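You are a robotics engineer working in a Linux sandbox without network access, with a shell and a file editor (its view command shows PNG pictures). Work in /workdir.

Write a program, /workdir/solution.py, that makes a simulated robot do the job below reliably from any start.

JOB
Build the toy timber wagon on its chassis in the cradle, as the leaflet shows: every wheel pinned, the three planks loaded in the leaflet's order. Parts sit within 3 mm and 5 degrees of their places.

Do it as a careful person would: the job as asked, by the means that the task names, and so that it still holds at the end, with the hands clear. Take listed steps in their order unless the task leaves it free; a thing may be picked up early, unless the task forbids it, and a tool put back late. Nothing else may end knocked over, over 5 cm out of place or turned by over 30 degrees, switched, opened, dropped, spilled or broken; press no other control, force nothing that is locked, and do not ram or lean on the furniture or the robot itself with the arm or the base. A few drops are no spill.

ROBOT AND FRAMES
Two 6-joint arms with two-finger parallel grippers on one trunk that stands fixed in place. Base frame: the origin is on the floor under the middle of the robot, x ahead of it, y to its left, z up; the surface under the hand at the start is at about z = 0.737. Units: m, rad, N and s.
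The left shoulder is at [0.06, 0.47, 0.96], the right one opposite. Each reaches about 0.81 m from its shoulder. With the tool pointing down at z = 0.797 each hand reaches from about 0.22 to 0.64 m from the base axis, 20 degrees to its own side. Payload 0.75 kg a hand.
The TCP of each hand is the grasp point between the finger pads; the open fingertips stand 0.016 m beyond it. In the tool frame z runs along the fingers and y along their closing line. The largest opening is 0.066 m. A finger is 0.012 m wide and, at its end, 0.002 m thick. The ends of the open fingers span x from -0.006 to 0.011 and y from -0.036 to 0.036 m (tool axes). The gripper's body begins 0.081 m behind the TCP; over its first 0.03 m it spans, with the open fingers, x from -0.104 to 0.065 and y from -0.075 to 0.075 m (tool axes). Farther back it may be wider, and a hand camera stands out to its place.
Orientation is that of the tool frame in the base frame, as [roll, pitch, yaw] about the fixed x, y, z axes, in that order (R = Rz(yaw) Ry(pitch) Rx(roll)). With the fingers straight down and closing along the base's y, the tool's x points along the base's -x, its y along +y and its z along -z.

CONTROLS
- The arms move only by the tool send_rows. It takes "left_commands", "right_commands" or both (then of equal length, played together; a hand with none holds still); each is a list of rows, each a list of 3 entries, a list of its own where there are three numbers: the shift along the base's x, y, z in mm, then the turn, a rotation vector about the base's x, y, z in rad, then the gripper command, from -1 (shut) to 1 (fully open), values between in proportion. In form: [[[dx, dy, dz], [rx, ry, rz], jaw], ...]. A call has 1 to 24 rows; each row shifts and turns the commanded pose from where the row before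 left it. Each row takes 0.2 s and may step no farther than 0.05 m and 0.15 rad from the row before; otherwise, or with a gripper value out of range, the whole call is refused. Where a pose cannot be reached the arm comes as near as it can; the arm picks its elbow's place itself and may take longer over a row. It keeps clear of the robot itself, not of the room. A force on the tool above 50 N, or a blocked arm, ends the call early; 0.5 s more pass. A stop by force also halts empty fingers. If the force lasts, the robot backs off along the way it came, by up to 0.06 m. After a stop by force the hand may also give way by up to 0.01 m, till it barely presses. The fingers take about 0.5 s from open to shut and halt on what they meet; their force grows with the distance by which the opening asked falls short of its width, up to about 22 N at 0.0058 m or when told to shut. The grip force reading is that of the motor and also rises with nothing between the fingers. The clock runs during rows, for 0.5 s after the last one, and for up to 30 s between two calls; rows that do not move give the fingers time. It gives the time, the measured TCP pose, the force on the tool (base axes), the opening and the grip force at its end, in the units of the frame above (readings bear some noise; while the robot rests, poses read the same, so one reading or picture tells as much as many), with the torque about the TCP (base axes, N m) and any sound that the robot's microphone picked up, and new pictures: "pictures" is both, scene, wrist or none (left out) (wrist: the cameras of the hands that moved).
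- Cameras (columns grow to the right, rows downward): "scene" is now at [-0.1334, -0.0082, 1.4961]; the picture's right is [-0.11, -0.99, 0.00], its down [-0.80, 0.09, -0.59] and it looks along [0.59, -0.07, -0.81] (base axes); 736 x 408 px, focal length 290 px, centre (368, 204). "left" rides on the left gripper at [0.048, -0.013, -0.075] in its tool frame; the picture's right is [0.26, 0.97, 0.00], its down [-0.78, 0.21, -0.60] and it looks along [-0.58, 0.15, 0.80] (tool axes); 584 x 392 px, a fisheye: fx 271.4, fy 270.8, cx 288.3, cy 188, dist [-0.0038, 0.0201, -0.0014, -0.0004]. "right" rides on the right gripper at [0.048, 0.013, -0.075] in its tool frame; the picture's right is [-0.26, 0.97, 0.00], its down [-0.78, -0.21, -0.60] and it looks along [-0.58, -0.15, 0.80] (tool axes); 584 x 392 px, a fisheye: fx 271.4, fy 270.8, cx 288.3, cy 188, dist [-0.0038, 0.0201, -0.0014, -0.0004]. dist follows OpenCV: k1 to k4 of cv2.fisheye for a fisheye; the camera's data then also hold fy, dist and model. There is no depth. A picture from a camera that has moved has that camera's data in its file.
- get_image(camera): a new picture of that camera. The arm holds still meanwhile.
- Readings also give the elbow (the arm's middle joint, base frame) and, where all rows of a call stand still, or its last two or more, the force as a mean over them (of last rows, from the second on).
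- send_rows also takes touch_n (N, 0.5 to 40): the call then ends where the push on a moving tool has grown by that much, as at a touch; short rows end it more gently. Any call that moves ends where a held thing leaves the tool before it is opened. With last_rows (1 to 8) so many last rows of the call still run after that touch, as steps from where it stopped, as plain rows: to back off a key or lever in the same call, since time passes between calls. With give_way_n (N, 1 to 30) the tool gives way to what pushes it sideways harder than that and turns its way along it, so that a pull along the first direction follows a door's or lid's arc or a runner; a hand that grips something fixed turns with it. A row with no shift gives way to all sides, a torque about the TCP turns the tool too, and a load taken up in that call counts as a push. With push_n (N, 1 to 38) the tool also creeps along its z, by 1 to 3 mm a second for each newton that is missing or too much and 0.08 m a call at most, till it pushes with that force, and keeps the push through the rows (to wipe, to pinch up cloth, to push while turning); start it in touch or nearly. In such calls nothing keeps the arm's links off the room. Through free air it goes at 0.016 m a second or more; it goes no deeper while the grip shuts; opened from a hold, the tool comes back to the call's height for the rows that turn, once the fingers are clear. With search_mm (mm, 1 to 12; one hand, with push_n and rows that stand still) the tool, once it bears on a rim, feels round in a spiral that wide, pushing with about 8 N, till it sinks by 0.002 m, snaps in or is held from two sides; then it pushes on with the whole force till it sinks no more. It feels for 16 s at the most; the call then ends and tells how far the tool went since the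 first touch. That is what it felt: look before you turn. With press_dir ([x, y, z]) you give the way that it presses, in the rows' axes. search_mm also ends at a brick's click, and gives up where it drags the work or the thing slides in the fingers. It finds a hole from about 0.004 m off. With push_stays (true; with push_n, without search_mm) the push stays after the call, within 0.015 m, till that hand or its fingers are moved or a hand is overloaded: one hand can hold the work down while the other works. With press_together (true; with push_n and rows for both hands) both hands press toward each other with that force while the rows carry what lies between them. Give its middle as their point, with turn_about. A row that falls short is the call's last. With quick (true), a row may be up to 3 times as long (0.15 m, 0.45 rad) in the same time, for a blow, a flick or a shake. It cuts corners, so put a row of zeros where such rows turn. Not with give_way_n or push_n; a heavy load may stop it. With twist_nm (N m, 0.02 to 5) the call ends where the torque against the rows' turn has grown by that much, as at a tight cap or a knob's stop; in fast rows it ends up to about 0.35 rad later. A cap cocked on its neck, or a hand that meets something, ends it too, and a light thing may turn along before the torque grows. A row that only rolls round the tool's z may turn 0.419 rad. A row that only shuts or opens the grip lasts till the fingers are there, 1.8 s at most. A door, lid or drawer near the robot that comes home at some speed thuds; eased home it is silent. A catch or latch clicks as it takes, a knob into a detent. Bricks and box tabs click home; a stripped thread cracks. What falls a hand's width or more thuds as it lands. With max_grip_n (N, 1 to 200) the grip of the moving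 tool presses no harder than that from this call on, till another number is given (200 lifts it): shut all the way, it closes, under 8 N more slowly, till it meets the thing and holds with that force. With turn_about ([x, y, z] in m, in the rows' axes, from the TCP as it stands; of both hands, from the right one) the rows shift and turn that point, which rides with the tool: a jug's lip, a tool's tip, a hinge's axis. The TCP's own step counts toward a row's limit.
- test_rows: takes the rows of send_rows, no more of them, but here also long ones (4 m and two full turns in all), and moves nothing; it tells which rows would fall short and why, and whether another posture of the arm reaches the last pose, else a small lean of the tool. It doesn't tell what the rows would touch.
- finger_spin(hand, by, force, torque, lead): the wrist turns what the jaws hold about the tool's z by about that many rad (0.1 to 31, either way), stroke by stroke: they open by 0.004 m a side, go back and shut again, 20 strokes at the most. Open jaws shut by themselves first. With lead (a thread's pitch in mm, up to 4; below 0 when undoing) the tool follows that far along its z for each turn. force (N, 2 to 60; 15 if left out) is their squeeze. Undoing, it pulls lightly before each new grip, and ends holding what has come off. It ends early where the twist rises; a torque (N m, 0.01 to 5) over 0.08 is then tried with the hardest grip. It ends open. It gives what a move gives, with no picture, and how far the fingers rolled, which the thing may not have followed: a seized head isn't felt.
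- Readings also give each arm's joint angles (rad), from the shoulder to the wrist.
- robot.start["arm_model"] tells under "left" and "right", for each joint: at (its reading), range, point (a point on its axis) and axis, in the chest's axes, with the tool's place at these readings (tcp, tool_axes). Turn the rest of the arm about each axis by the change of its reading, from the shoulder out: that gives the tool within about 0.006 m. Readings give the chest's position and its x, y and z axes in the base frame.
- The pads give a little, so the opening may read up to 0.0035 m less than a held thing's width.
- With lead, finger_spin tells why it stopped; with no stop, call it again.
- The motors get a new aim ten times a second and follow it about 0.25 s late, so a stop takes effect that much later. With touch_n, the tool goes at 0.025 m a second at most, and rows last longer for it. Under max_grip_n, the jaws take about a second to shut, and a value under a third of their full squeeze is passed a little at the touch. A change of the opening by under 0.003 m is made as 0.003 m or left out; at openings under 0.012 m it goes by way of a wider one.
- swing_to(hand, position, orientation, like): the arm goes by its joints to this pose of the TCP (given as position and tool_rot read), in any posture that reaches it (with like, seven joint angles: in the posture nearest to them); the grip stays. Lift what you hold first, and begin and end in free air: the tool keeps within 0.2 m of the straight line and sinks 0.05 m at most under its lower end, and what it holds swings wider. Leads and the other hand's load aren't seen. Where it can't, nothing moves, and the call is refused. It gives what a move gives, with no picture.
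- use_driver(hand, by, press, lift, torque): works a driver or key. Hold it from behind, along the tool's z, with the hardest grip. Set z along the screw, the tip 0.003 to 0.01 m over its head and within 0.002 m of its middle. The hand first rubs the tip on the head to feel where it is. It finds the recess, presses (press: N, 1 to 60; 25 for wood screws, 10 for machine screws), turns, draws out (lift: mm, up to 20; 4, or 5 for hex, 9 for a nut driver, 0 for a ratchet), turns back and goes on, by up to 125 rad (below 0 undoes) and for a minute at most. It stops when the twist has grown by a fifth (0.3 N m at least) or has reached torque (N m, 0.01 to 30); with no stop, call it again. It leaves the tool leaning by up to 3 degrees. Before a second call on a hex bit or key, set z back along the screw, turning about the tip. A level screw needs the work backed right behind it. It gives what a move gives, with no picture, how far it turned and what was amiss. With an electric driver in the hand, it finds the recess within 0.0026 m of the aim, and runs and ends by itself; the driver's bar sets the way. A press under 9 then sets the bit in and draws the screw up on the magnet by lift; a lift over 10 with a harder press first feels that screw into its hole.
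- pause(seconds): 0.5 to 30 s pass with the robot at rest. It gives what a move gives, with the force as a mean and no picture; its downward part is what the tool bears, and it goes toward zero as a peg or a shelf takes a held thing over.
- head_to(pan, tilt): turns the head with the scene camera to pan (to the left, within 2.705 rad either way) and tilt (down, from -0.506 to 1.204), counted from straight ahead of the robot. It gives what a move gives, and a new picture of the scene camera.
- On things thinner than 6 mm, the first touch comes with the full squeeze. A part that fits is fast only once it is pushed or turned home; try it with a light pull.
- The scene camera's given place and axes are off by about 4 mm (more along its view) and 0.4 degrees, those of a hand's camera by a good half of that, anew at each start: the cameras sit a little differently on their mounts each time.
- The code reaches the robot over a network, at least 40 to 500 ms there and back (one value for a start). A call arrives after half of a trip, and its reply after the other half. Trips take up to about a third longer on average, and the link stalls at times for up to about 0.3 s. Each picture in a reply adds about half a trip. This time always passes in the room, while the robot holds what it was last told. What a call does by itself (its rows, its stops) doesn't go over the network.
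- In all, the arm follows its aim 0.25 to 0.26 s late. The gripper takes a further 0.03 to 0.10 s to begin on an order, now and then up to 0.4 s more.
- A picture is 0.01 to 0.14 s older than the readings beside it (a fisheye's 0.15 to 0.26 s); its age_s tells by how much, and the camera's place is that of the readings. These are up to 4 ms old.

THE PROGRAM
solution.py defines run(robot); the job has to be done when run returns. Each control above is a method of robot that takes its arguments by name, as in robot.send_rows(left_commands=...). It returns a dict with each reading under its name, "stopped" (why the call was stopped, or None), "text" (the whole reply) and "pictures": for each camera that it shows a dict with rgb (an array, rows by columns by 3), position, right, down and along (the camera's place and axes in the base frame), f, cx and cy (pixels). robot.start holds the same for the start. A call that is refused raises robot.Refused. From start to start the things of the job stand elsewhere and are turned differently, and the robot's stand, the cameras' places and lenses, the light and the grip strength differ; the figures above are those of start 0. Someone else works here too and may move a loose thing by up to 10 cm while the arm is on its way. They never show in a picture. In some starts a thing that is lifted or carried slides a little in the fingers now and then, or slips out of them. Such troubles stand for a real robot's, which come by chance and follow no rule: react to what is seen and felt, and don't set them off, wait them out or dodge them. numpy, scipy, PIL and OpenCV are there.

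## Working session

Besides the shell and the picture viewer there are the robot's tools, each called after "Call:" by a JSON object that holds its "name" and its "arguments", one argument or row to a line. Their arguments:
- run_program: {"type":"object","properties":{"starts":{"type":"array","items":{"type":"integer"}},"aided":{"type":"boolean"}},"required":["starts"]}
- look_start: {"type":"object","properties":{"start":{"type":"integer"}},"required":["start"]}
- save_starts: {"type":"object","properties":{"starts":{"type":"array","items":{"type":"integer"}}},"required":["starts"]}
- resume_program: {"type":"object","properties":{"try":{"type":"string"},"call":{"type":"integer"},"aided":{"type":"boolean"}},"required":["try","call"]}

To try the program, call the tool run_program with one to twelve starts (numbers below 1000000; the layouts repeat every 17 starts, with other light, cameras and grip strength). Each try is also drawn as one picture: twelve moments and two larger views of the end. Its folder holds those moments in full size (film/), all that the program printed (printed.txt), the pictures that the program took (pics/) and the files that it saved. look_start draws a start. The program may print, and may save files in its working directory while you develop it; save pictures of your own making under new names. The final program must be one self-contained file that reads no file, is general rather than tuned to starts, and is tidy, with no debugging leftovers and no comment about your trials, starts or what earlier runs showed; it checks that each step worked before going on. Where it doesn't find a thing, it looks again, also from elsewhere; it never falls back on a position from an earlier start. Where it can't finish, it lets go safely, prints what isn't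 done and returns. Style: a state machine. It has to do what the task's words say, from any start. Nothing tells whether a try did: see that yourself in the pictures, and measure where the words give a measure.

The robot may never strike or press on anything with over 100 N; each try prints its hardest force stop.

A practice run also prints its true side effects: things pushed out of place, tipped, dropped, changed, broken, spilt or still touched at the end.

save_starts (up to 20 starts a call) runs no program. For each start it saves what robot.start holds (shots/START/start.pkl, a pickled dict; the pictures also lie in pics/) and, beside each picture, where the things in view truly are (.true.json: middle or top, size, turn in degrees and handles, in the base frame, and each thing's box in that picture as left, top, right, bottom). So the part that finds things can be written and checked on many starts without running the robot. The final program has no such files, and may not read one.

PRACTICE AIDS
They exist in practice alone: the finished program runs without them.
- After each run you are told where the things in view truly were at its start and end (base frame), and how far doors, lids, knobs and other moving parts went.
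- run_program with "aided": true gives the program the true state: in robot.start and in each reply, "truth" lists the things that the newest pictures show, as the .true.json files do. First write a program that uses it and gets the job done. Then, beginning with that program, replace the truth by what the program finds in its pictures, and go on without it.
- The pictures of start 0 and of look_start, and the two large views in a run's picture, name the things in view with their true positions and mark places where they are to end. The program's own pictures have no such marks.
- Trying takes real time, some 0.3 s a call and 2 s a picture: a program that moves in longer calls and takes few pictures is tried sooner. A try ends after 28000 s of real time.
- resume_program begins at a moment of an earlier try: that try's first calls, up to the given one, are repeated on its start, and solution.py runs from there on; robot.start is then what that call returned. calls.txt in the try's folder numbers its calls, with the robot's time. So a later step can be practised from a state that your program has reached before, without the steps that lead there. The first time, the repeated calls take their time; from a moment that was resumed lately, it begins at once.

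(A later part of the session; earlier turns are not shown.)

Call:
{"name": "run_program", "arguments": {
  "starts": [200,201,202,203,204,205,206,207,208,209]
}}

```text
start 200: the program ran to its end; ended at 1649 s after 807 calls; force stops 1, the hardest at 66 N; side effects: none; picture: runs/036_start200/film.png
truly, at the start (base frame, m): small wheel middle [0.399, 0.289, 0.787], turned -44.0 degrees; linchpin middle [0.553, -0.199, 0.763], turned -78.0 degrees; small wheel middle [0.436, -0.116, 0.787], turned -44.0 degrees; linchpin middle [0.346, 0.084, 0.763], turned 116.0 degrees; large wheel middle [0.498, 0.298, 0.795], turned -119.0 degrees; linchpin middle [0.411, -0.294, 0.763], turned -119.0 degrees; large wheel middle [0.535, -0.107, 0.795], turned -119.0 degrees; linchpin middle [0.565, -0.013, 0.763], turned 81.0 degrees; wagon bolster middle [0.333, 0.165, 0.768], turned 111.0 degrees; wagon bolster middle [0.369, -0.016, 0.768], turned 158.0 degrees; wagon stake middle [0.433, -0.251, 0.798], turned -85.0 degrees; wagon stake middle [0.478, -0.247, 0.798], turned -85.0 degrees; wagon stake middle [0.522, -0.242, 0.798], turned -85.0 degrees; wagon stake middle [0.567, -0.238, 0.798], turned -85.0 degrees; dark toy plank middle [0.441, 0.378, 0.772], turned -85.0 degrees; pale toy plank middle [0.434, 0.455, 0.772], turned -85.0 degrees
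truly, at the end (base frame, m): small wheel middle [0.472, 0.146, 0.788], turned -175.0 degrees; linchpin middle [0.47, 0.167, 0.794], turned -51.0 degrees; small wheel middle [0.481, 0.035, 0.788], turned 5.0 degrees; large wheel middle [0.606, 0.157, 0.796], turned 5.0 degrees; large wheel middle [0.615, 0.046, 0.796], turned 5.0 degrees; linchpin middle [0.617, 0.024, 0.802], turned 125.0 degrees; wagon bolster middle [0.611, 0.102, 0.832], turned -84.0 degrees; wagon bolster middle [0.476, 0.091, 0.832], turned 95.0 degrees; wagon stake middle [0.479, 0.063, 0.859], turned -1.0 degrees; wagon stake middle [0.473, 0.119, 0.859], turned 38.0 degrees; wagon stake middle [0.614, 0.073, 0.859], turned 179.0 degrees; dark toy plank middle [0.543, 0.096, 0.848], turned 95.0 degrees; pale toy plank middle [0.544, 0.097, 0.86], turned 94.0 degrees; reddish toy plank middle [0.543, 0.096, 0.872], turned -85.0 degrees; plywood panel middle [0.58, -0.782, 0.818], turned -83.0 degrees
Setback: stopped in row 6 (left hand): the held thing left the tool; the commanded pose is now the measured one
Setback: stopped in row 4 (left hand): the held thing left the tool; the commanded pose is now the measured one
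Setback: the rear left wheel does not go in
Setback: the large wheel is not where it was
Setback: the fingers did not close on the linchpin
Setback: stopped in row 1 (right hand): the force on the tool passed its limit at 66 N (the readings are from after the stop); the commanded pose is now the measured one
Setback: stopped in row 10 (left hand): the held thing left the tool; the commanded pose is now the measured one
The wagon is built.

start 201: the program ran to its end; ended at 1766 s after 735 calls; force stops 0; side effects: none; picture: runs/036_start201/film.png
truly, at the start (base frame, m): small wheel middle [0.394, 0.161, 0.774], turned -3.0 degrees; linchpin middle [0.471, -0.281, 0.75], turned -19.0 degrees; small wheel middle [0.371, -0.238, 0.774], turned -3.0 degrees; linchpin middle [0.544, -0.183, 0.75], turned 6.0 degrees; large wheel middle [0.492, 0.156, 0.782], turned -169.0 degrees; linchpin middle [0.479, -0.412, 0.75], turned -10.0 degrees; large wheel middle [0.469, -0.244, 0.782], turned -169.0 degrees; linchpin middle [0.517, -0.422, 0.75], turned 116.0 degrees; wagon bolster middle [0.435, -0.167, 0.755], turned -11.0 degrees; wagon bolster middle [0.322, -0.044, 0.755], turned -150.0 degrees; wagon stake middle [0.349, -0.369, 0.785], turned -93.0 degrees; wagon stake middle [0.393, -0.372, 0.785], turned -93.0 degrees; wagon stake middle [0.437, -0.374, 0.785], turned -93.0 degrees; wagon stake middle [0.481, -0.377, 0.785], turned -93.0 degrees; dark toy plank middle [0.448, 0.241, 0.759], turned -93.0 degrees; pale toy plank middle [0.452, 0.317, 0.759], turned -93.0 degrees
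truly, at the end (base frame, m): small wheel middle [0.446, 0.011, 0.775], turned -3.0 degrees; linchpin middle [0.447, 0.031, 0.781], turned 10.0 degrees; small wheel middle [0.44, -0.1, 0.775], turned -3.0 degrees; linchpin middle [0.571, -0.128, 0.789], turned -172.0 degrees; large wheel middle [0.579, 0.003, 0.783], turned -3.0 degrees; linchpin middle [0.438, -0.121, 0.781], turned 167.0 degrees; large wheel middle [0.572, -0.107, 0.783], turned -3.0 degrees; wagon bolster middle [0.576, -0.052, 0.819], turned 88.0 degrees; wagon bolster middle [0.443, -0.044, 0.819], turned -92.0 degrees; wagon stake middle [0.442, -0.072, 0.845], turned -152.0 degrees; wagon stake middle [0.444, -0.017, 0.845], turned -133.0 degrees; wagon stake middle [0.575, -0.079, 0.845], turned -129.0 degrees; wagon stake middle [0.576, -0.024, 0.845], turned -166.0 degrees; dark toy plank middle [0.509, -0.047, 0.834], turned 87.0 degrees; pale toy plank middle [0.509, -0.048, 0.846], turned 87.0 degrees; reddish toy plank middle [0.507, -0.047, 0.858], turned 87.0 degrees
The wagon is built.

start 202: the program ran to its end; ended at 1348 s after 617 calls; force stops 0; side effects: none; picture: runs/036_start202/film.png
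truly, at the start (base frame, m): small wheel middle [0.52, 0.155, 0.783], turned -1.0 degrees; linchpin middle [0.453, -0.257, 0.759], turned -42.0 degrees; small wheel middle [0.511, -0.25, 0.783], turned -1.0 degrees; linchpin middle [0.734, -0.294, 0.759], turned 124.0 degrees; large wheel middle [0.619, 0.152, 0.791], turned -116.0 degrees; large wheel middle [0.609, -0.252, 0.791], turned -116.0 degrees; linchpin middle [0.459, -0.22, 0.759], turned -76.0 degrees; wagon bolster middle [0.464, 0.043, 0.763], turned 111.0 degrees; wagon bolster middle [0.468, -0.184, 0.763], turned -173.0 degrees; wagon stake middle [0.493, -0.383, 0.794], turned -91.0 degrees; wagon stake middle [0.537, -0.384, 0.794], turned -91.0 degrees; wagon stake middle [0.582, -0.385, 0.794], turned -91.0 degrees; wagon stake middle [0.626, -0.386, 0.794], turned -91.0 degrees; dark toy plank middle [0.571, 0.237, 0.767], turned -91.0 degrees; pale toy plank middle [0.573, 0.314, 0.767], turned -91.0 degrees; reddish toy plank middle [0.726, 0.214, 0.767], turned -1.0 degrees
truly, at the end (base frame, m): small wheel middle [0.579, 0.006, 0.784], turned -2.0 degrees; linchpin middle [0.575, -0.128, 0.79], turned -168.0 degrees; small wheel middle [0.576, -0.107, 0.784], turned -2.0 degrees; linchpin middle [0.579, 0.027, 0.79], turned -3.0 degrees; large wheel middle [0.713, 0.002, 0.792], turned -2.0 degrees; large wheel middle [0.71, -0.109, 0.792], turned -2.0 degrees; wagon bolster middle [0.711, -0.053, 0.828], turned 90.0 degrees; wagon bolster middle [0.577, -0.05, 0.828], turned 89.0 degrees; wagon stake middle [0.576, -0.078, 0.855], turned -127.0 degrees; wagon stake middle [0.577, -0.022, 0.855], turned -113.0 degrees; wagon stake middle [0.711, -0.081, 0.855], turned -172.0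 degrees; wagon stake middle [0.711, -0.025, 0.855], turned -148.0 degrees; dark toy plank middle [0.645, -0.051, 0.844], turned 89.0 degrees; pale toy plank middle [0.644, -0.052, 0.856], turned 89.0 degrees; reddish toy plank middle [0.644, -0.052, 0.867], turned 89.0 degrees
The wagon is built.

start 203: the program ran to its end; ended at 1409 s after 647 calls; force stops 0; side effects: none; picture: runs/036_start203/film.png
truly, at the start (base frame, m): small wheel middle [0.3, 0.281, 0.775], turned 14.0 degrees; small wheel middle [0.395, -0.102, 0.775], turned 14.0 degrees; linchpin middle [0.602, -0.159, 0.752], turned -123.0 degrees; large wheel middle [0.394, 0.304, 0.783], turned 14.0 degrees; linchpin middle [0.576, -0.011, 0.752], turned 169.0 degrees; large wheel middle [0.488, -0.079, 0.783], turned 14.0 degrees; linchpin middle [0.446, -0.12, 0.752], turned 85.0 degrees; wagon bolster middle [0.281, 0.199, 0.756], turned -77.0 degrees; wagon bolster middle [0.611, -0.071, 0.756], turned -113.0 degrees; wagon stake middle [0.412, -0.231, 0.786], turned -76.0 degrees; wagon stake middle [0.454, -0.221, 0.786], turned -76.0 degrees; wagon stake middle [0.496, -0.211, 0.786], turned -76.0 degrees; wagon stake middle [0.538, -0.2, 0.786], turned -76.0 degrees; dark toy plank middle [0.327, 0.371, 0.76], turned -76.0 degrees; pale toy plank middle [0.309, 0.444, 0.76], turned -76.0 degrees; reddish toy plank middle [0.478, 0.389, 0.76], turned 14.0 degrees
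truly, at the end (base frame, m): small wheel middle [0.393, 0.158, 0.777], turned 14.0 degrees; small wheel middle [0.419, 0.051, 0.777], turned 13.0 degrees; large wheel middle [0.52, 0.187, 0.784], turned 14.0 degrees; large wheel middle [0.546, 0.082, 0.784], turned 13.0 degrees; linchpin middle [0.389, 0.177, 0.782], turned -43.0 degrees; wagon bolster middle [0.533, 0.134, 0.819], turned 103.0 degrees; wagon bolster middle [0.406, 0.104, 0.819], turned -78.0 degrees; wagon stake middle [0.411, 0.077, 0.845], turned 8.0 degrees; wagon stake middle [0.4, 0.13, 0.845], turned 6.0 degrees; wagon stake middle [0.539, 0.107, 0.845], turned 10.0 degrees; wagon stake middle [0.527, 0.161, 0.845], turned 33.0 degrees; dark toy plank middle [0.471, 0.12, 0.835], turned 104.0 degrees; pale toy plank middle [0.47, 0.118, 0.846], turned 103.0 degrees; reddish toy plank middle [0.471, 0.119, 0.858], turned -77.0 degrees; plywood panel middle [0.636, -0.746, 0.807], turned -74.0 degrees
Setback: the linchpin is not where it was
The wagon is built.

start 204: the program ran to its end; ended at 1697 s after 697 calls; force stops 0; side effects: none; picture: runs/036_start204/film.png
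truly, at the start (base frame, m): small wheel middle [0.488, 0.114, 0.776], turned -143.0 degrees; linchpin middle [0.501, -0.325, 0.769], turned 81.0 degrees; small wheel middle [0.446, -0.269, 0.776], turned -143.0 degrees; linchpin middle [0.394, -0.131, 0.754], turned 161.0 degrees; large wheel middle [0.582, 0.104, 0.784], turned -6.0 degrees; linchpin middle [0.692, -0.243, 0.75], turned 79.0 degrees; large wheel middle [0.539, -0.279, 0.784], turned -6.0 degrees; linchpin middle [0.641, -0.294, 0.754], turned 96.0 degrees; wagon bolster middle [0.428, -0.036, 0.758], turned 102.0 degrees; wagon bolster middle [0.433, 0.056, 0.758], turned -21.0 degrees; wagon stake middle [0.418, -0.393, 0.787], turned -96.0 degrees; wagon stake middle [0.46, -0.398, 0.787], turned -96.0 degrees; wagon stake middle [0.502, -0.403, 0.787], turned -96.0 degrees; wagon stake middle [0.544, -0.407, 0.787], turned -96.0 degrees; dark toy plank middle [0.544, 0.188, 0.762], turned -96.0 degrees; pale toy plank middle [0.552, 0.261, 0.762], turned -96.0 degrees
truly, at the end (base frame, m): small wheel middle [0.531, -0.033, 0.778], turned 174.0 degrees; linchpin middle [0.518, -0.159, 0.783], turned 151.0 degrees; small wheel middle [0.52, -0.139, 0.778], turned 174.0 degrees; large wheel middle [0.658, -0.048, 0.785], turned -6.0 degrees; large wheel middle [0.647, -0.153, 0.785], turned -6.0 degrees; wagon bolster middle [0.652, -0.1, 0.819], turned 83.0 degrees; wagon bolster middle [0.525, -0.086, 0.819], turned 85.0 degrees; wagon stake middle [0.522, -0.113, 0.845], turned -170.0 degrees; wagon stake middle [0.528, -0.06, 0.845], turned -130.0 degrees; dark toy plank middle [0.588, -0.093, 0.834], turned 84.0 degrees; pale toy plank middle [0.588, -0.093, 0.846], turned 84.0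 degrees; reddish toy plank middle [0.587, -0.094, 0.857], turned 84.0 degrees
Setback: the linchpin is not where it was
Setback: the dark plank is not home
The wagon is built.

start 205: the program ran to its end; ended at 1737 s after 681 calls; force stops 0; side effects: none; picture: runs/036_start205/film.png
truly, at the start (base frame, m): small wheel middle [0.485, 0.211, 0.789], turned -11.0 degrees; linchpin middle [0.451, -0.438, 0.754], turned 46.0 degrees; small wheel middle [0.41, -0.177, 0.789], turned -11.0 degrees; linchpin middle [0.466, -0.223, 0.766], turned 67.0 degrees; large wheel middle [0.58, 0.193, 0.797], turned -11.0 degrees; linchpin middle [0.405, -0.341, 0.766], turned 74.0 degrees; large wheel middle [0.505, -0.195, 0.797], turned -11.0 degrees; linchpin middle [0.351, -0.319, 0.766], turned 27.0 degrees; wagon bolster middle [0.415, 0.063, 0.77], turned -120.0 degrees; wagon bolster middle [0.593, -0.159, 0.77], turned 63.0 degrees; wagon stake middle [0.371, -0.302, 0.8], turned -101.0 degrees; wagon stake middle [0.414, -0.31, 0.8], turned -101.0 degrees; wagon stake middle [0.456, -0.318, 0.8], turned -101.0 degrees; wagon stake middle [0.499, -0.326, 0.8], turned -101.0 degrees; dark toy plank middle [0.548, 0.282, 0.774], turned -101.0 degrees; pale toy plank middle [0.562, 0.356, 0.774], turned -101.0 degrees
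truly, at the end (base frame, m): small wheel middle [0.517, 0.06, 0.791], turned -11.0 degrees; small wheel middle [0.495, -0.047, 0.791], turned 169.0 degrees; linchpin middle [0.62, -0.092, 0.804], turned -45.0 degrees; large wheel middle [0.645, 0.034, 0.798], turned -11.0 degrees; large wheel middle [0.624, -0.072, 0.798], turned -11.0 degrees; linchpin middle [0.491, -0.068, 0.796], turned 172.0 degrees; wagon bolster middle [0.634, -0.018, 0.834], turned -101.0 degrees; wagon bolster middle [0.506, 0.006, 0.834], turned 79.0 degrees; wagon stake middle [0.5, -0.021, 0.86], turned -42.0 degrees; wagon stake middle [0.511, 0.033, 0.86], turned -29.0 degrees; wagon stake middle [0.629, -0.045, 0.86], turned -13.0 degrees; wagon stake middle [0.639, 0.008, 0.86], turned -171.0 degrees; dark toy plank middle [0.569, -0.005, 0.849], turned 79.0 degrees; pale toy plank middle [0.571, -0.006, 0.86], turned 79.0 degrees; reddish toy plank middle [0.569, -0.006, 0.872], turned 79.0 degrees; plywood panel middle [0.359, -0.862, 0.821], turned -99.0 degrees
Setback: the linchpin is not where it was
The wagon is built.

start 206: the program ran to its end; ended at 1367 s after 634 calls; force stops 0; side effects: none; picture: runs/036_start206/film.png
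truly, at the start (base frame, m): small wheel middle [0.295, 0.328, 0.776], turned 15.0 degrees; linchpin middle [0.274, 0.128, 0.753], turned -127.0 degrees; small wheel middle [0.395, -0.05, 0.776], turned 15.0 degrees; linchpin middle [0.39, -0.198, 0.753], turned 174.0 degrees; large wheel middle [0.387, 0.353, 0.783], turned 15.0 degrees; linchpin middle [0.482, 0.059, 0.753], turned -18.0 degrees; large wheel middle [0.487, -0.025, 0.783], turned 15.0 degrees; linchpin middle [0.485, -0.209, 0.753], turned 27.0 degrees; wagon bolster middle [0.279, 0.254, 0.757], turned -149.0 degrees; wagon bolster middle [0.401, 0.283, 0.757], turned 11.0 degrees; wagon stake middle [0.414, -0.178, 0.787], turned -75.0 degrees; wagon stake middle [0.456, -0.167, 0.787], turned -75.0 degrees; wagon stake middle [0.497, -0.156, 0.787], turned -75.0 degrees; wagon stake middle [0.539, -0.145, 0.787], turned -75.0 degrees; dark toy plank middle [0.321, 0.419, 0.761], turned -75.0 degrees; pale toy plank middle [0.302, 0.491, 0.761], turned -75.0 degrees
truly, at the end (base frame, m): small wheel middle [0.39, 0.207, 0.777], turned 15.0 degrees; small wheel middle [0.417, 0.103, 0.777], turned 15.0 degrees; linchpin middle [0.384, 0.227, 0.783], turned 26.0 degrees; large wheel middle [0.515, 0.239, 0.785], turned 15.0 degrees; large wheel middle [0.542, 0.136, 0.785], turned 15.0 degrees; wagon bolster middle [0.529, 0.187, 0.819], turned -75.0 degrees; wagon bolster middle [0.404, 0.155, 0.819], turned -76.0 degrees; wagon stake middle [0.41, 0.129, 0.845], turned 9.0 degrees; wagon stake middle [0.397, 0.181, 0.845], turned 8.0 degrees; wagon stake middle [0.535, 0.161, 0.845], turned 9.0 degrees; wagon stake middle [0.522, 0.213, 0.845], turned 36.0 degrees; dark toy plank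 middle [0.466, 0.171, 0.835], turned 104.0 degrees; pale toy plank middle [0.466, 0.17, 0.846], turned 104.0 degrees; reddish toy plank middle [0.466, 0.17, 0.858], turned -76.0 degrees; plywood panel middle [0.647, -0.691, 0.807], turned -73.0 degrees; wagon chassis middle [0.452, 0.168, 0.794], turned -75.0 degrees
The wagon is built.

start 207: the program ran to its end; ended at 1335 s after 626 calls; force stops 0; side effects: none; picture: runs/036_start207/film.png
truly, at the start (base frame, m): small wheel middle [0.451, 0.187, 0.788], turned 1.0 degrees; linchpin middle [0.501, -0.177, 0.764], turned 37.0 degrees; small wheel middle [0.459, -0.221, 0.788], turned 1.0 degrees; linchpin middle [0.595, -0.244, 0.764], turned 104.0 degrees; large wheel middle [0.551, 0.189, 0.796], turned -49.0 degrees; large wheel middle [0.559, -0.22, 0.796], turned -49.0 degrees; linchpin middle [0.616, -0.393, 0.764], turned -89.0 degrees; wagon bolster middle [0.37, 0.179, 0.768], turned 93.0 degrees; wagon bolster middle [0.384, -0.253, 0.768], turned 99.0 degrees; wagon stake middle [0.447, -0.356, 0.799], turned -89.0 degrees; wagon stake middle [0.492, -0.356, 0.799], turned -89.0 degrees; wagon stake middle [0.536, -0.355, 0.799], turned -89.0 degrees; wagon stake middle [0.581, -0.354, 0.799], turned -89.0 degrees; dark toy plank middle [0.5, 0.273, 0.772], turned -89.0 degrees; pale toy plank middle [0.498, 0.351, 0.772], turned -89.0 degrees; reddish toy plank middle [0.657, 0.256, 0.772], turned 1.0 degrees
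truly, at the end (base frame, m): small wheel middle [0.515, 0.04, 0.789], turned -178.0 degrees; linchpin middle [0.655, -0.09, 0.803], turned 177.0 degrees; small wheel middle [0.518, -0.074, 0.789], turned 2.0 degrees; large wheel middle [0.65, 0.044, 0.797], turned 2.0 degrees; linchpin middle [0.519, -0.094, 0.795], turned -144.0 degrees; large wheel middle [0.654, -0.069, 0.797], turned 2.0 degrees; wagon bolster middle [0.652, -0.013, 0.834], turned -86.0 degrees; wagon bolster middle [0.517, -0.017, 0.834], turned -89.0 degrees; wagon stake middle [0.517, -0.046, 0.861], turned -5.0 degrees; wagon stake middle [0.516, 0.011, 0.861], turned 32.0 degrees; wagon stake middle [0.654, -0.041, 0.861], turned -134.0 degrees; wagon stake middle [0.65, 0.016, 0.861], turned 34.0 degrees; dark toy plank middle [0.584, -0.014, 0.85], turned 92.0 degrees; pale toy plank middle [0.583, -0.015, 0.862], turned 91.0 degrees; reddish toy plank middle [0.584, -0.015, 0.874], turned 92.0 degrees; ash egg cup middle [0.47, 0.833, 0.767], turned -89.0 degrees
Setback: stopped in row 4 (right hand): the held thing left the tool; the commanded pose is now the measured one
The wagon is built.

start 208: the program ran to its end; ended at 1585 s after 623 calls; force stops 0; side effects: none; picture: runs/036_start208/film.png
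truly, at the start (base frame, m): small wheel middle [0.406, 0.127, 0.773], turned -14.0 degrees; linchpin middle [0.26, -0.458, 0.749], turned -171.0 degrees; small wheel middle [0.31, -0.266, 0.773], turned -14.0 degrees; linchpin middle [0.435, -0.361, 0.749], turned 150.0 degrees; large wheel middle [0.502, 0.104, 0.781], turned -14.0 degrees; linchpin middle [0.478, -0.269, 0.749], turned -170.0 degrees; large wheel middle [0.406, -0.29, 0.781], turned -14.0 degrees; linchpin middle [0.261, -0.424, 0.749], turned -130.0 degrees; wagon bolster middle [0.334, -0.002, 0.753], turned -104.0 degrees; wagon bolster middle [0.293, -0.033, 0.753], turned 84.0 degrees; wagon stake middle [0.264, -0.392, 0.784], turned -104.0 degrees; wagon stake middle [0.307, -0.403, 0.784], turned -104.0 degrees; wagon stake middle [0.35, -0.414, 0.784], turned -104.0 degrees; wagon stake middle [0.393, -0.424, 0.784], turned -104.0 degrees; dark toy plank middle [0.474, 0.197, 0.757], turned -104.0 degrees; pale toy plank middle [0.493, 0.272, 0.757], turned -104.0 degrees
truly, at the end (base frame, m): small wheel middle [0.43, -0.027, 0.774], turned 166.0 degrees; small wheel middle [0.404, -0.136, 0.774], turned -14.0 degrees; linchpin middle [0.398, -0.157, 0.78], turned -150.0 degrees; large wheel middle [0.561, -0.06, 0.782], turned -14.0 degrees; linchpin middle [0.529, -0.189, 0.788], turned -117.0 degrees; large wheel middle [0.534, -0.168, 0.782], turned -14.0 degrees; wagon bolster middle [0.417, -0.082, 0.818], turned -104.0 degrees; wagon bolster middle [0.548, -0.114, 0.818], turned 76.0 degrees; wagon stake middle [0.41, -0.109, 0.845], turned 172.0 degrees; wagon stake middle [0.424, -0.055, 0.845], turned -164.0 degrees; wagon stake middle [0.541, -0.141, 0.845], turned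 -152.0 degrees; wagon stake middle [0.554, -0.086, 0.845], turned 63.0 degrees; dark toy plank middle [0.482, -0.097, 0.834], turned 76.0 degrees; pale toy plank middle [0.482, -0.097, 0.846], turned 76.0 degrees; reddish toy plank middle [0.48, -0.098, 0.858], turned 76.0 degrees
The wagon is built.

start 209: the program ran to its end; ended at 1407 s after 654 calls; force stops 0; side effects: none; picture: runs/036_start209/film.png
truly, at the start (base frame, m): small wheel middle [0.429, 0.262, 0.786], turned 0.0 degrees; linchpin middle [0.424, -0.308, 0.763], turned -48.0 degrees; small wheel middle [0.428, -0.134, 0.786], turned 0.0 degrees; linchpin middle [0.372, -0.317, 0.763], turned 124.0 degrees; large wheel middle [0.526, 0.262, 0.794], turned 0.0 degrees; linchpin middle [0.336, 0.013, 0.764], turned -132.0 degrees; large wheel middle [0.525, -0.134, 0.794], turned 0.0 degrees; linchpin middle [0.594, -0.113, 0.763], turned -160.0 degrees; wagon bolster middle [0.5, 0.206, 0.767], turned 161.0 degrees; wagon bolster middle [0.362, -0.236, 0.767], turned 56.0 degrees; wagon stake middle [0.413, -0.264, 0.797], turned -90.0 degrees; wagon stake middle [0.457, -0.264, 0.797], turned -90.0 degrees; wagon stake middle [0.5, -0.264, 0.797], turned -90.0 degrees; wagon stake middle [0.544, -0.264, 0.797], turned -90.0 degrees; dark toy plank middle [0.478, 0.344, 0.771], turned -90.0 degrees; pale toy plank middle [0.478, 0.419, 0.771], turned -90.0 degrees
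truly, at the end (base frame, m): small wheel middle [0.491, 0.118, 0.787], turned 0.0 degrees; linchpin middle [0.492, 0.139, 0.793], turned 13.0 degrees; small wheel middle [0.49, 0.009, 0.787], turned 0.0 degrees; large wheel middle [0.622, 0.117, 0.795], turned 0.0 degrees; linchpin middle [0.621, -0.013, 0.801], turned -22.0 degrees; large wheel middle [0.622, 0.008, 0.795], turned 0.0 degrees; linchpin middle [0.491, -0.012, 0.793], turned -74.0 degrees; wagon bolster middle [0.622, 0.063, 0.83], turned 88.0 degrees; wagon bolster middle [0.49, 0.064, 0.83], turned -90.0 degrees; wagon stake middle [0.49, 0.036, 0.856], turned -16.0 degrees; wagon stake middle [0.49, 0.092, 0.856], turned -3.0 degrees; wagon stake middle [0.621, 0.036, 0.856], turned 67.0 degrees; wagon stake middle [0.623, 0.09, 0.856], turned -149.0 degrees; dark toy plank middle [0.557, 0.064, 0.846], turned 90.0 degrees; pale toy plank middle [0.556, 0.063, 0.857], turned 90.0 degrees; reddish toy plank middle [0.556, 0.063, 0.869], turned 90.0 degrees
The wagon is built.
```

```bash
cd /workdir && ls && cat src/*.py | diff - solution.py && echo same && ls runs | tail -15 && ls runs/036_start200 && cat runs/036_start200/printed.txt
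```

```text
bm.py
data
dev.py
e.py
e2.py
ed.py
ev.sh
exp
fake.py
fb.py
fd.py
lay.py
lg.py
mb.py
mc.py
md.py
mdv.py
mk.sh
mont.py
mu.py
old
pics
pm.sh
rs.py
runs
sb.py
shots
show.sh
solution.py
src
start0
sv.py
t11.py
t12.py
t13.py
t14.py
t15.py
t16.py
t17.py
t18.py
t19.py
t20.py
t21.py
t22.py
t23.py
t24.py
t25.py
t26.py
t27.py
t28.py
t29.py
t30.py
t31.py
t32.py
t33.py
t34.py
t35.py
t36.py
t37.py
t38.py
t39.py
t40.py
t41.py
t42.py
t43.py
t44.py
t45.py
t46.py
t47.py
t48.py
t49.py
t50.py
t51.py
t52.py
t53.py
t54.py
t55.py
t56.py
t57.py
t58.py
t59.py
tr.py
v
wb.py
same
035_start185
035_start186
035_start187
035_start188
035_start189
036_start200
036_start201
036_start202
036_start203
036_start204
036_start205
036_start206
036_start207
036_start208
036_start209
calls.txt
film
film.png
pics
printed.txt
solution.py
Setback: stopped in row 6 (left hand): the held thing left the tool; the commanded pose is now the measured one
Setback: stopped in row 4 (left hand): the held thing left the tool; the commanded pose is now the measured one
Setback: the rear left wheel does not go in
Setback: the large wheel is not where it was
Setback: the fingers did not close on the linchpin
Setback: stopped in row 1 (right hand): the force on the tool passed its limit at 66 N (the readings are from after the stop); the commanded pose is now the measured one
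Setback: stopped in row 10 (left hand): the held thing left the tool; the commanded pose is now the measured one
The wagon is built.
```

```bash
cd /workdir; wc -l src/*.py
```

```text
    18 src/00_head.py
   182 src/10_geom.py
    90 src/20_model.py
   201 src/25_kit.py
   230 src/30_vision.py
    80 src/40_kin.py
   111 src/45_site.py
   224 src/50_arm.py
   122 src/60_survey.py
   169 src/65_find.py
   108 src/67_look.py
   185 src/70_plan.py
   247 src/75_handle.py
    78 src/80_board.py
   267 src/90_main.py
  2312 total
```

View /workdir/runs/036_start200/film.png

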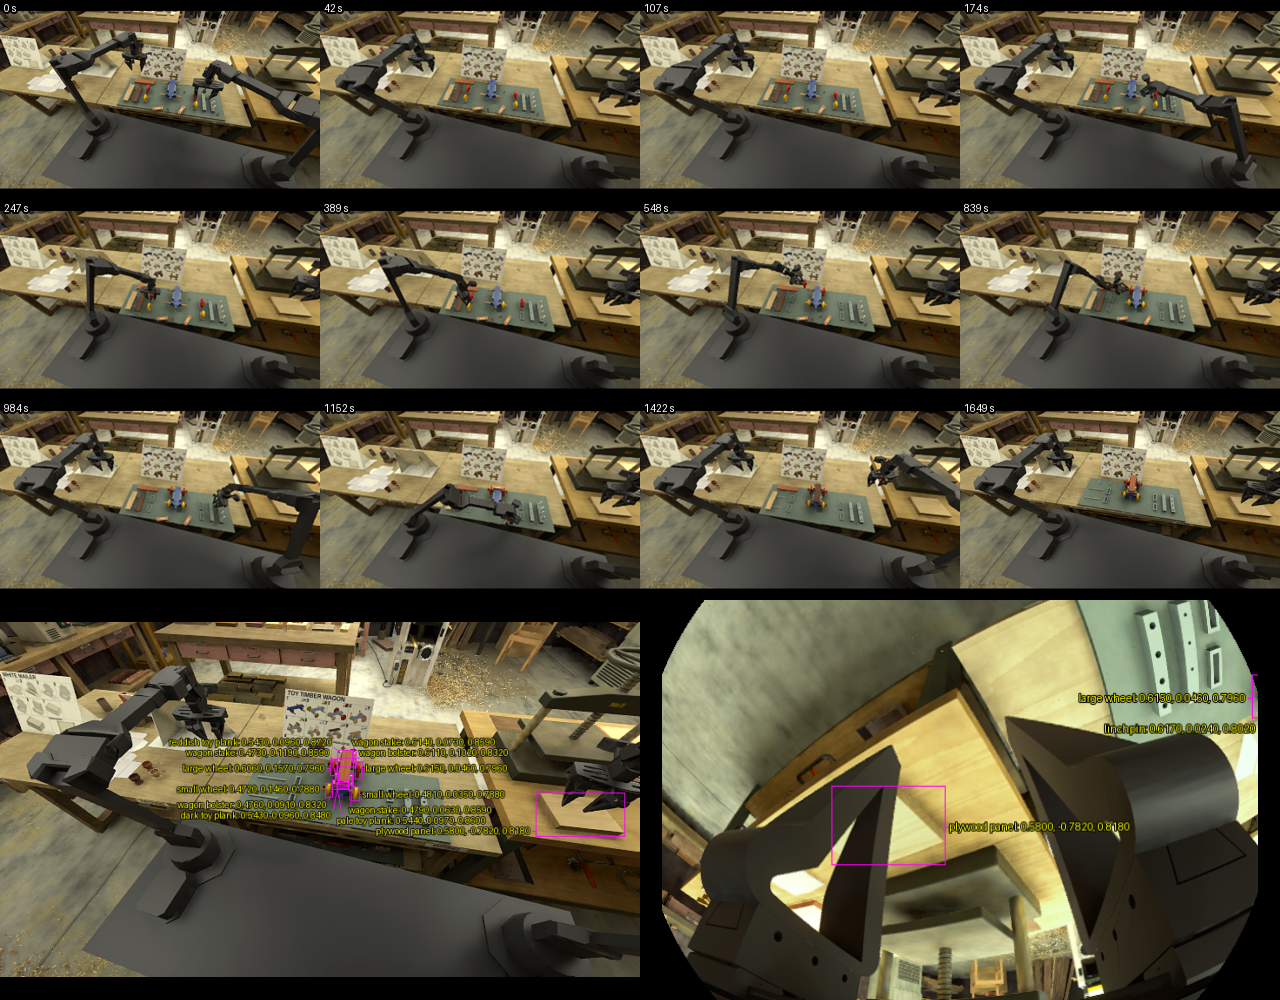

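```bash
cd /workdir && grep -n "66 N\|passed its limit" runs/036_start200/calls.txt | head; wc -l runs/036_start200/calls.txt; head -5 runs/036_start200/calls.txt | cut -c1-400; ls runs/036_start200/pics | wc -l; df -h /workdir | tail -1
```

```text
807 runs/036_start200/calls.txt
1 2.0 s swing_to
2 3.3 s swing_to
3 3.4 s get_image
4 10.8 s send_rows
5 10.9 s get_image
494
/dev/vda        252G   22G   60G  27% /
```

```bash
cd /workdir && cat src/00_head.py src/90_main.py
```

```text
"""Builds the toy timber wagon on its chassis.

Lengths are in mm. The work frame is that of the jig board: its origin lies on the board between the
stands of the large wheels, x points to the leaflet, y to the left and z up.
"""
import contextlib
import copy
import functools
import itertools

import cv2
import numpy as np
from scipy.optimize import least_squares
from scipy.spatial.transform import Rotation

RNG = np.random.default_rng(0)
DEG = np.pi / 180
X, Y, Z = np.eye(3)


# ---------------------------------------------------------------- the state machine

class Builder:
    """Each state is a method that does one step, checks it, and returns the next state."""
    PATIENCE, MOST_SECONDS, MOST_SEARCHES, MOST_LOST = 12, 3300, 3, 8

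    def __init__(self, robot):
        self.robot, self.site = robot, Site(pose((500, 0, BOARD_LEVEL)), USUAL_SCALE)
        self.arms = right, left = [Arm(robot, side, self.site) for side in ("right", "left")]
        right.other, left.other = left, right
        self.seat = self.part = self.hold = self.planner = self.fitting = None
        self.surveyed = self.drawn = self.closing = False
        self.setbacks = self.inspections = 0
        self.state = self.find_jig

    def run(self):
        while self.state:
            try:
                self.state = self.state()
            except (Setback, self.robot.Refused, ValueError, cv2.error) as trouble:
                print("Setback:", trouble)
                self.setbacks += 5 if isinstance(trouble, Blocked) else 1
                self.state = self.recover if self.setbacks < self.PATIENCE + 5 else self.report

    # Finding things

    def find_jig(self):
        for arm in self.arms:
            arm.swing(arm.chain.forward(arm.parked))
            arm.rest()
        rough = rough_site(View(self.robot.get_image(camera="scene")["pictures"]["scene"]))
        for pan in (0, 0.35, -0.35):
            rough = rough or rough_site(View(self.robot.head_to(pan=pan, tilt=0.9)["pictures"]["scene"]))
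        if not rough:
            raise Setback("the jig is not in sight")
        self.site.set_up(rough.frame, rough.scale)
        return self.take_stock

    def take_stock(self):
        views = survey(self.site, self.arms)
        track_wagon(self.site, views)
        check_stands(self.site, views)
        self.surveyed = True
        Search(self.site, self.arms).scan(views)
        return self.choose

    def search(self):
        Search(self.site, self.arms).tour(self.part)
        return self.choose

    # Deciding what comes next

    def choose(self):
        site, self.hold, self.fitting = self.site, None, None
        if not site.empty():
            return self.inspect
        if max(arm.reply["clock"] for arm in self.arms) > self.MOST_SECONDS or len(site.lost()) > self.MOST_LOST:
            return self.close
        seat = site.empty()[0]
        for part in site.loose(seat.kind):
            if site.entered(seat, part.pose) and surely_home(site, seat, max(site.offset(seat, part.pose))):
                part.sit(seat)
                return self.choose
        for self.part in site.lost():
            needed = self.part.kind is seat.kind and not site.loose(seat.kind)
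            if self.part.searches < self.MOST_SEARCHES - (not needed):
                return self.search
        if not site.loose(seat.kind):
            return self.close
        if site.covering(seat):
            return self.shift(site.covering(seat)[-1]) or self.close
        for part in self.in_the_way():
            if self.shift(part):
                return self.pick
        return self.plan if self.drawn else self.draw_near

    def shift(self, part):
        """Plans to move a part out of the way. Gives the state that begins it, or None if there is no way."""
        part.unseat()
        planner = Planner(self.site, self.arms, part, self.site.empty(part.kind))
        hold = planner.to_shift()
        if hold.cost == np.inf:
            return None
        self.planner, self.hold, self.seat = planner, hold, None
        return self.pick

    def in_the_way(self):
        """The loose parts that would not ride on the board or, once it is near, lie under the wagon or in a lane."""
        site, relief = self.site, Relief(lanes(self.site), 4, (0,))
        if not self.drawn:
            return [part for part in site.loose() if part.on_bench() or site.inward(part).any()]
        return [part for part in site.loose()
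                if site.under_wagon(part) or (relief.above(part.hull).min() < 0 and not site.begun(part))]

    def plan(self):
        """Picks the part for the next seat, and whether it goes there straight or is put down for another grip."""
        site, seat = self.site, self.site.empty()[0]
        parts = [part for part in site.loose(seat.kind) if site.entered(seat, part.pose)] or site.loose(seat.kind)
        planners, plans = [Planner(site, self.arms, part, [seat]) for part in parts], []
        for planner in planners:
            hold = planner.to_fit(planner.part.pose)
            plans.append((hold.cost + norm((planner.part.pose - seat.place)[:3, 3]) / 200, hold, planner, seat))
        if min(map(first, plans)) > 4 + min(planners[0].fitting.values()):
            plans += [(hold.cost + 5, hold, planner, None) for planner in planners for hold in [planner.to_shift()]]
        cost, hold, self.planner, self.seat = min(plans, key=first)
        if cost == np.inf:
            raise Setback(f"no way was found to fit the {seat.name}")
        self.hold = hold
        return self.review if self.seat else self.pick

    def review(self):
        """Makes sure that what the next part will cover is still home. A wheel without its pin creeps outward."""
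        below = [seat for seat in self.site.seats if self.seat.covers(seat) and not self.site.covering(seat)]
        view_seats(self.site, self.arms, below)
        return self.pick if all(seat.part for seat in below) else self.choose

    # Moving the board

    def draw_near(self):
        site, goal = self.site, working_place(self.site)
        if way_to(site, goal) > 15:
            left_behind = [part for part in site.loose() if part.on_bench()]
            slide_board(site, self.arms, goal)
            for part in left_behind:
                part.pose = inv(site.frame) @ site.first_frame @ part.pose
            recheck(site, self.arms, [part for part in site.loose() if not part.kind.berths])
        self.drawn = True
        return self.choose

    def close(self):
        """Puts the board back where it was and takes the hands away."""
        self.closing, self.hold = True, None
        if way_to(self.site, self.site.first_frame) > 15:
            slide_board(self.site, self.arms, self.site.first_frame)
        for arm in self.arms:
            arm.rest()
        return self.report

    # Moving a part

    def pick(self):
        arm, self.part = self.hold.arm, self.planner.part
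        self.part.tried_grips.append((arm, self.hold.grip))
        take_hold(self.part, self.hold)
        for seat in self.site.empty(self.part.kind):
            if self.site.entered(seat, arm.load) and seat is self.seat:
                self.fitting = Fitting(seat, self.hold)
                return self.press
            if self.site.entered(seat, arm.load):
                Fitting(seat, self.hold).withdraw()
        lift_out(self.hold, self.planner.relief)
        if arm.gap > self.hold.grip.closed.width + 1.5 and not self.seat:
            arm.in_hand = inv(self.hold.grip.pose)
            return self.lay_down
        watch(arm, 0.3)
        return self.carry if self.seat else self.put_aside

    def present_grip(self):
        grip = copy.copy(self.hold.grip)
        grip.pose = inv(self.hold.arm.in_hand)
        return grip

    def put_aside(self):
        hold = self.planner.to_put_down(self.hold.arm, self.present_grip())
        if hold.cost == np.inf:
            return self.lay_down
        put_down(hold)
        return self.choose

    def lay_down(self):
        """Lowers a part that sits badly in the fingers onto a free spot and lets it find its own rest."""
        arm, part = self.hold.arm, self.part
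        places = [level(spot, yaw * DEG) @ turn(Y, 180 - tilt) @ arm.in_hand for _, spot in free_spots(self.site, part)
                  for yaw in range(-90, 91, 30) for tilt in (0, 20, 40)]
        tools = np.array([pose((1 - apply(place, part.kind.hull)[:, 2].min()) * Z) @ place for place in places])
        tools = tools @ inv(arm.in_hand)
        tools[:, 2, 3] = np.maximum(tools[:, 2, 3], FINGERTIP[2] + 2)
        tool = tools[(arm.strain(tools) + np.arange(len(tools)) / 20).argmin()]
        arm.travel(pose(40 * Z) @ tool)
        arm.move(tool, pace=4, free=False)
        let_go(arm, arm.gap + 14)
        part.lose(part.pose)
        return self.choose

    def carry(self):
        hold = self.planner.at_seat(self.hold.arm, self.present_grip(), self.seat)
        if hold.cost == np.inf:
            return self.put_aside
        fitting = Fitting(self.seat, hold)
        fitting.approach()
        self.fitting = fitting
        return self.insert

    def insert(self):
        for circle, nearer in ((0.6, 0), (1.2, 0), (1.2, 1.8), (1.2, -1.8)):
            if self.fitting.enter(circle, nearer):
                return self.press
            self.fitting.withdraw()
            self.fitting.measure()
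        raise Setback(f"the {self.seat.name} does not go in")

    def press(self):
        height = self.fitting.hover() if "plank" in self.seat.name else self.fitting.drive_home()
        if height > 0.4 * self.seat.depth:
            raise Setback(f"the {self.seat.name} is stuck on its way")
        return self.release

    def release(self):
        let_go(self.hold.arm, self.fitting.opening)
        return self.check

    # Checking and recovering

    def check(self):
        """Sees whether the part that has just left the hand sits in its seat."""
        arm, part = self.hold.arm, self.part
        view = go_by_wagon(arm, look(arm, part))
        part.sit(self.seat)
        if not surely_home(self.site, self.seat, check_seat(self.site, [view], self.seat, part)):
            view_seats(self.site, self.arms, [self.seat])
        if not part.seat:
            raise Setback(f"the {self.seat.name} is not home")
        self.setbacks = 0
        return self.choose

    def inspect(self):
        self.inspections += 1
        view_seats(self.site, self.arms, self.site.seats)
        return self.choose if self.site.empty() and self.inspections < 3 else self.close

    def recover(self):
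        """After a setback: tries again with what is still in a hand, or else frees the hands and looks afresh."""
        fitting, self.fitting = self.fitting, None
        for arm in self.arms:
            if arm.held and arm.gap > 1 and self.setbacks < self.PATIENCE + 2:
                if fitting:
                    fitting.withdraw()
                steps = [self.carry] * bool(self.seat) + [self.put_aside] * (not self.hold.grip.risk) + [self.lay_down]
                return self.lay_down if self.setbacks >= self.PATIENCE else steps[(self.setbacks - 1) % len(steps)]
            if arm.held and self.seat and norm((arm.load - self.seat.place)[:3, 3]) < self.seat.depth + 40:
                let_go(arm, arm.gap + 8)
                return self.check
            if arm.held:
                arm.held.lose(arm.load)
                arm.held = None
            if arm.jaw == 0:
                let_go(arm, arm.gap + 12)
        if self.closing or self.setbacks >= self.PATIENCE:
            return self.close
        if not self.surveyed:
            return self.find_jig
        return self.look_around if self.setbacks % 2 == 0 else self.choose

    def look_around(self):
        recheck(self.site, self.arms, self.site.loose())
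        view_seats(self.site, self.arms, [seat for seat in self.site.seats if seat.part])
        return self.choose

    def report(self):
        undone = [seat.name for seat in self.site.empty()]
        print("Not done: " + ", ".join(undone) if undone else "The wagon is built.")


def run(robot):
    Builder(robot).run()
```

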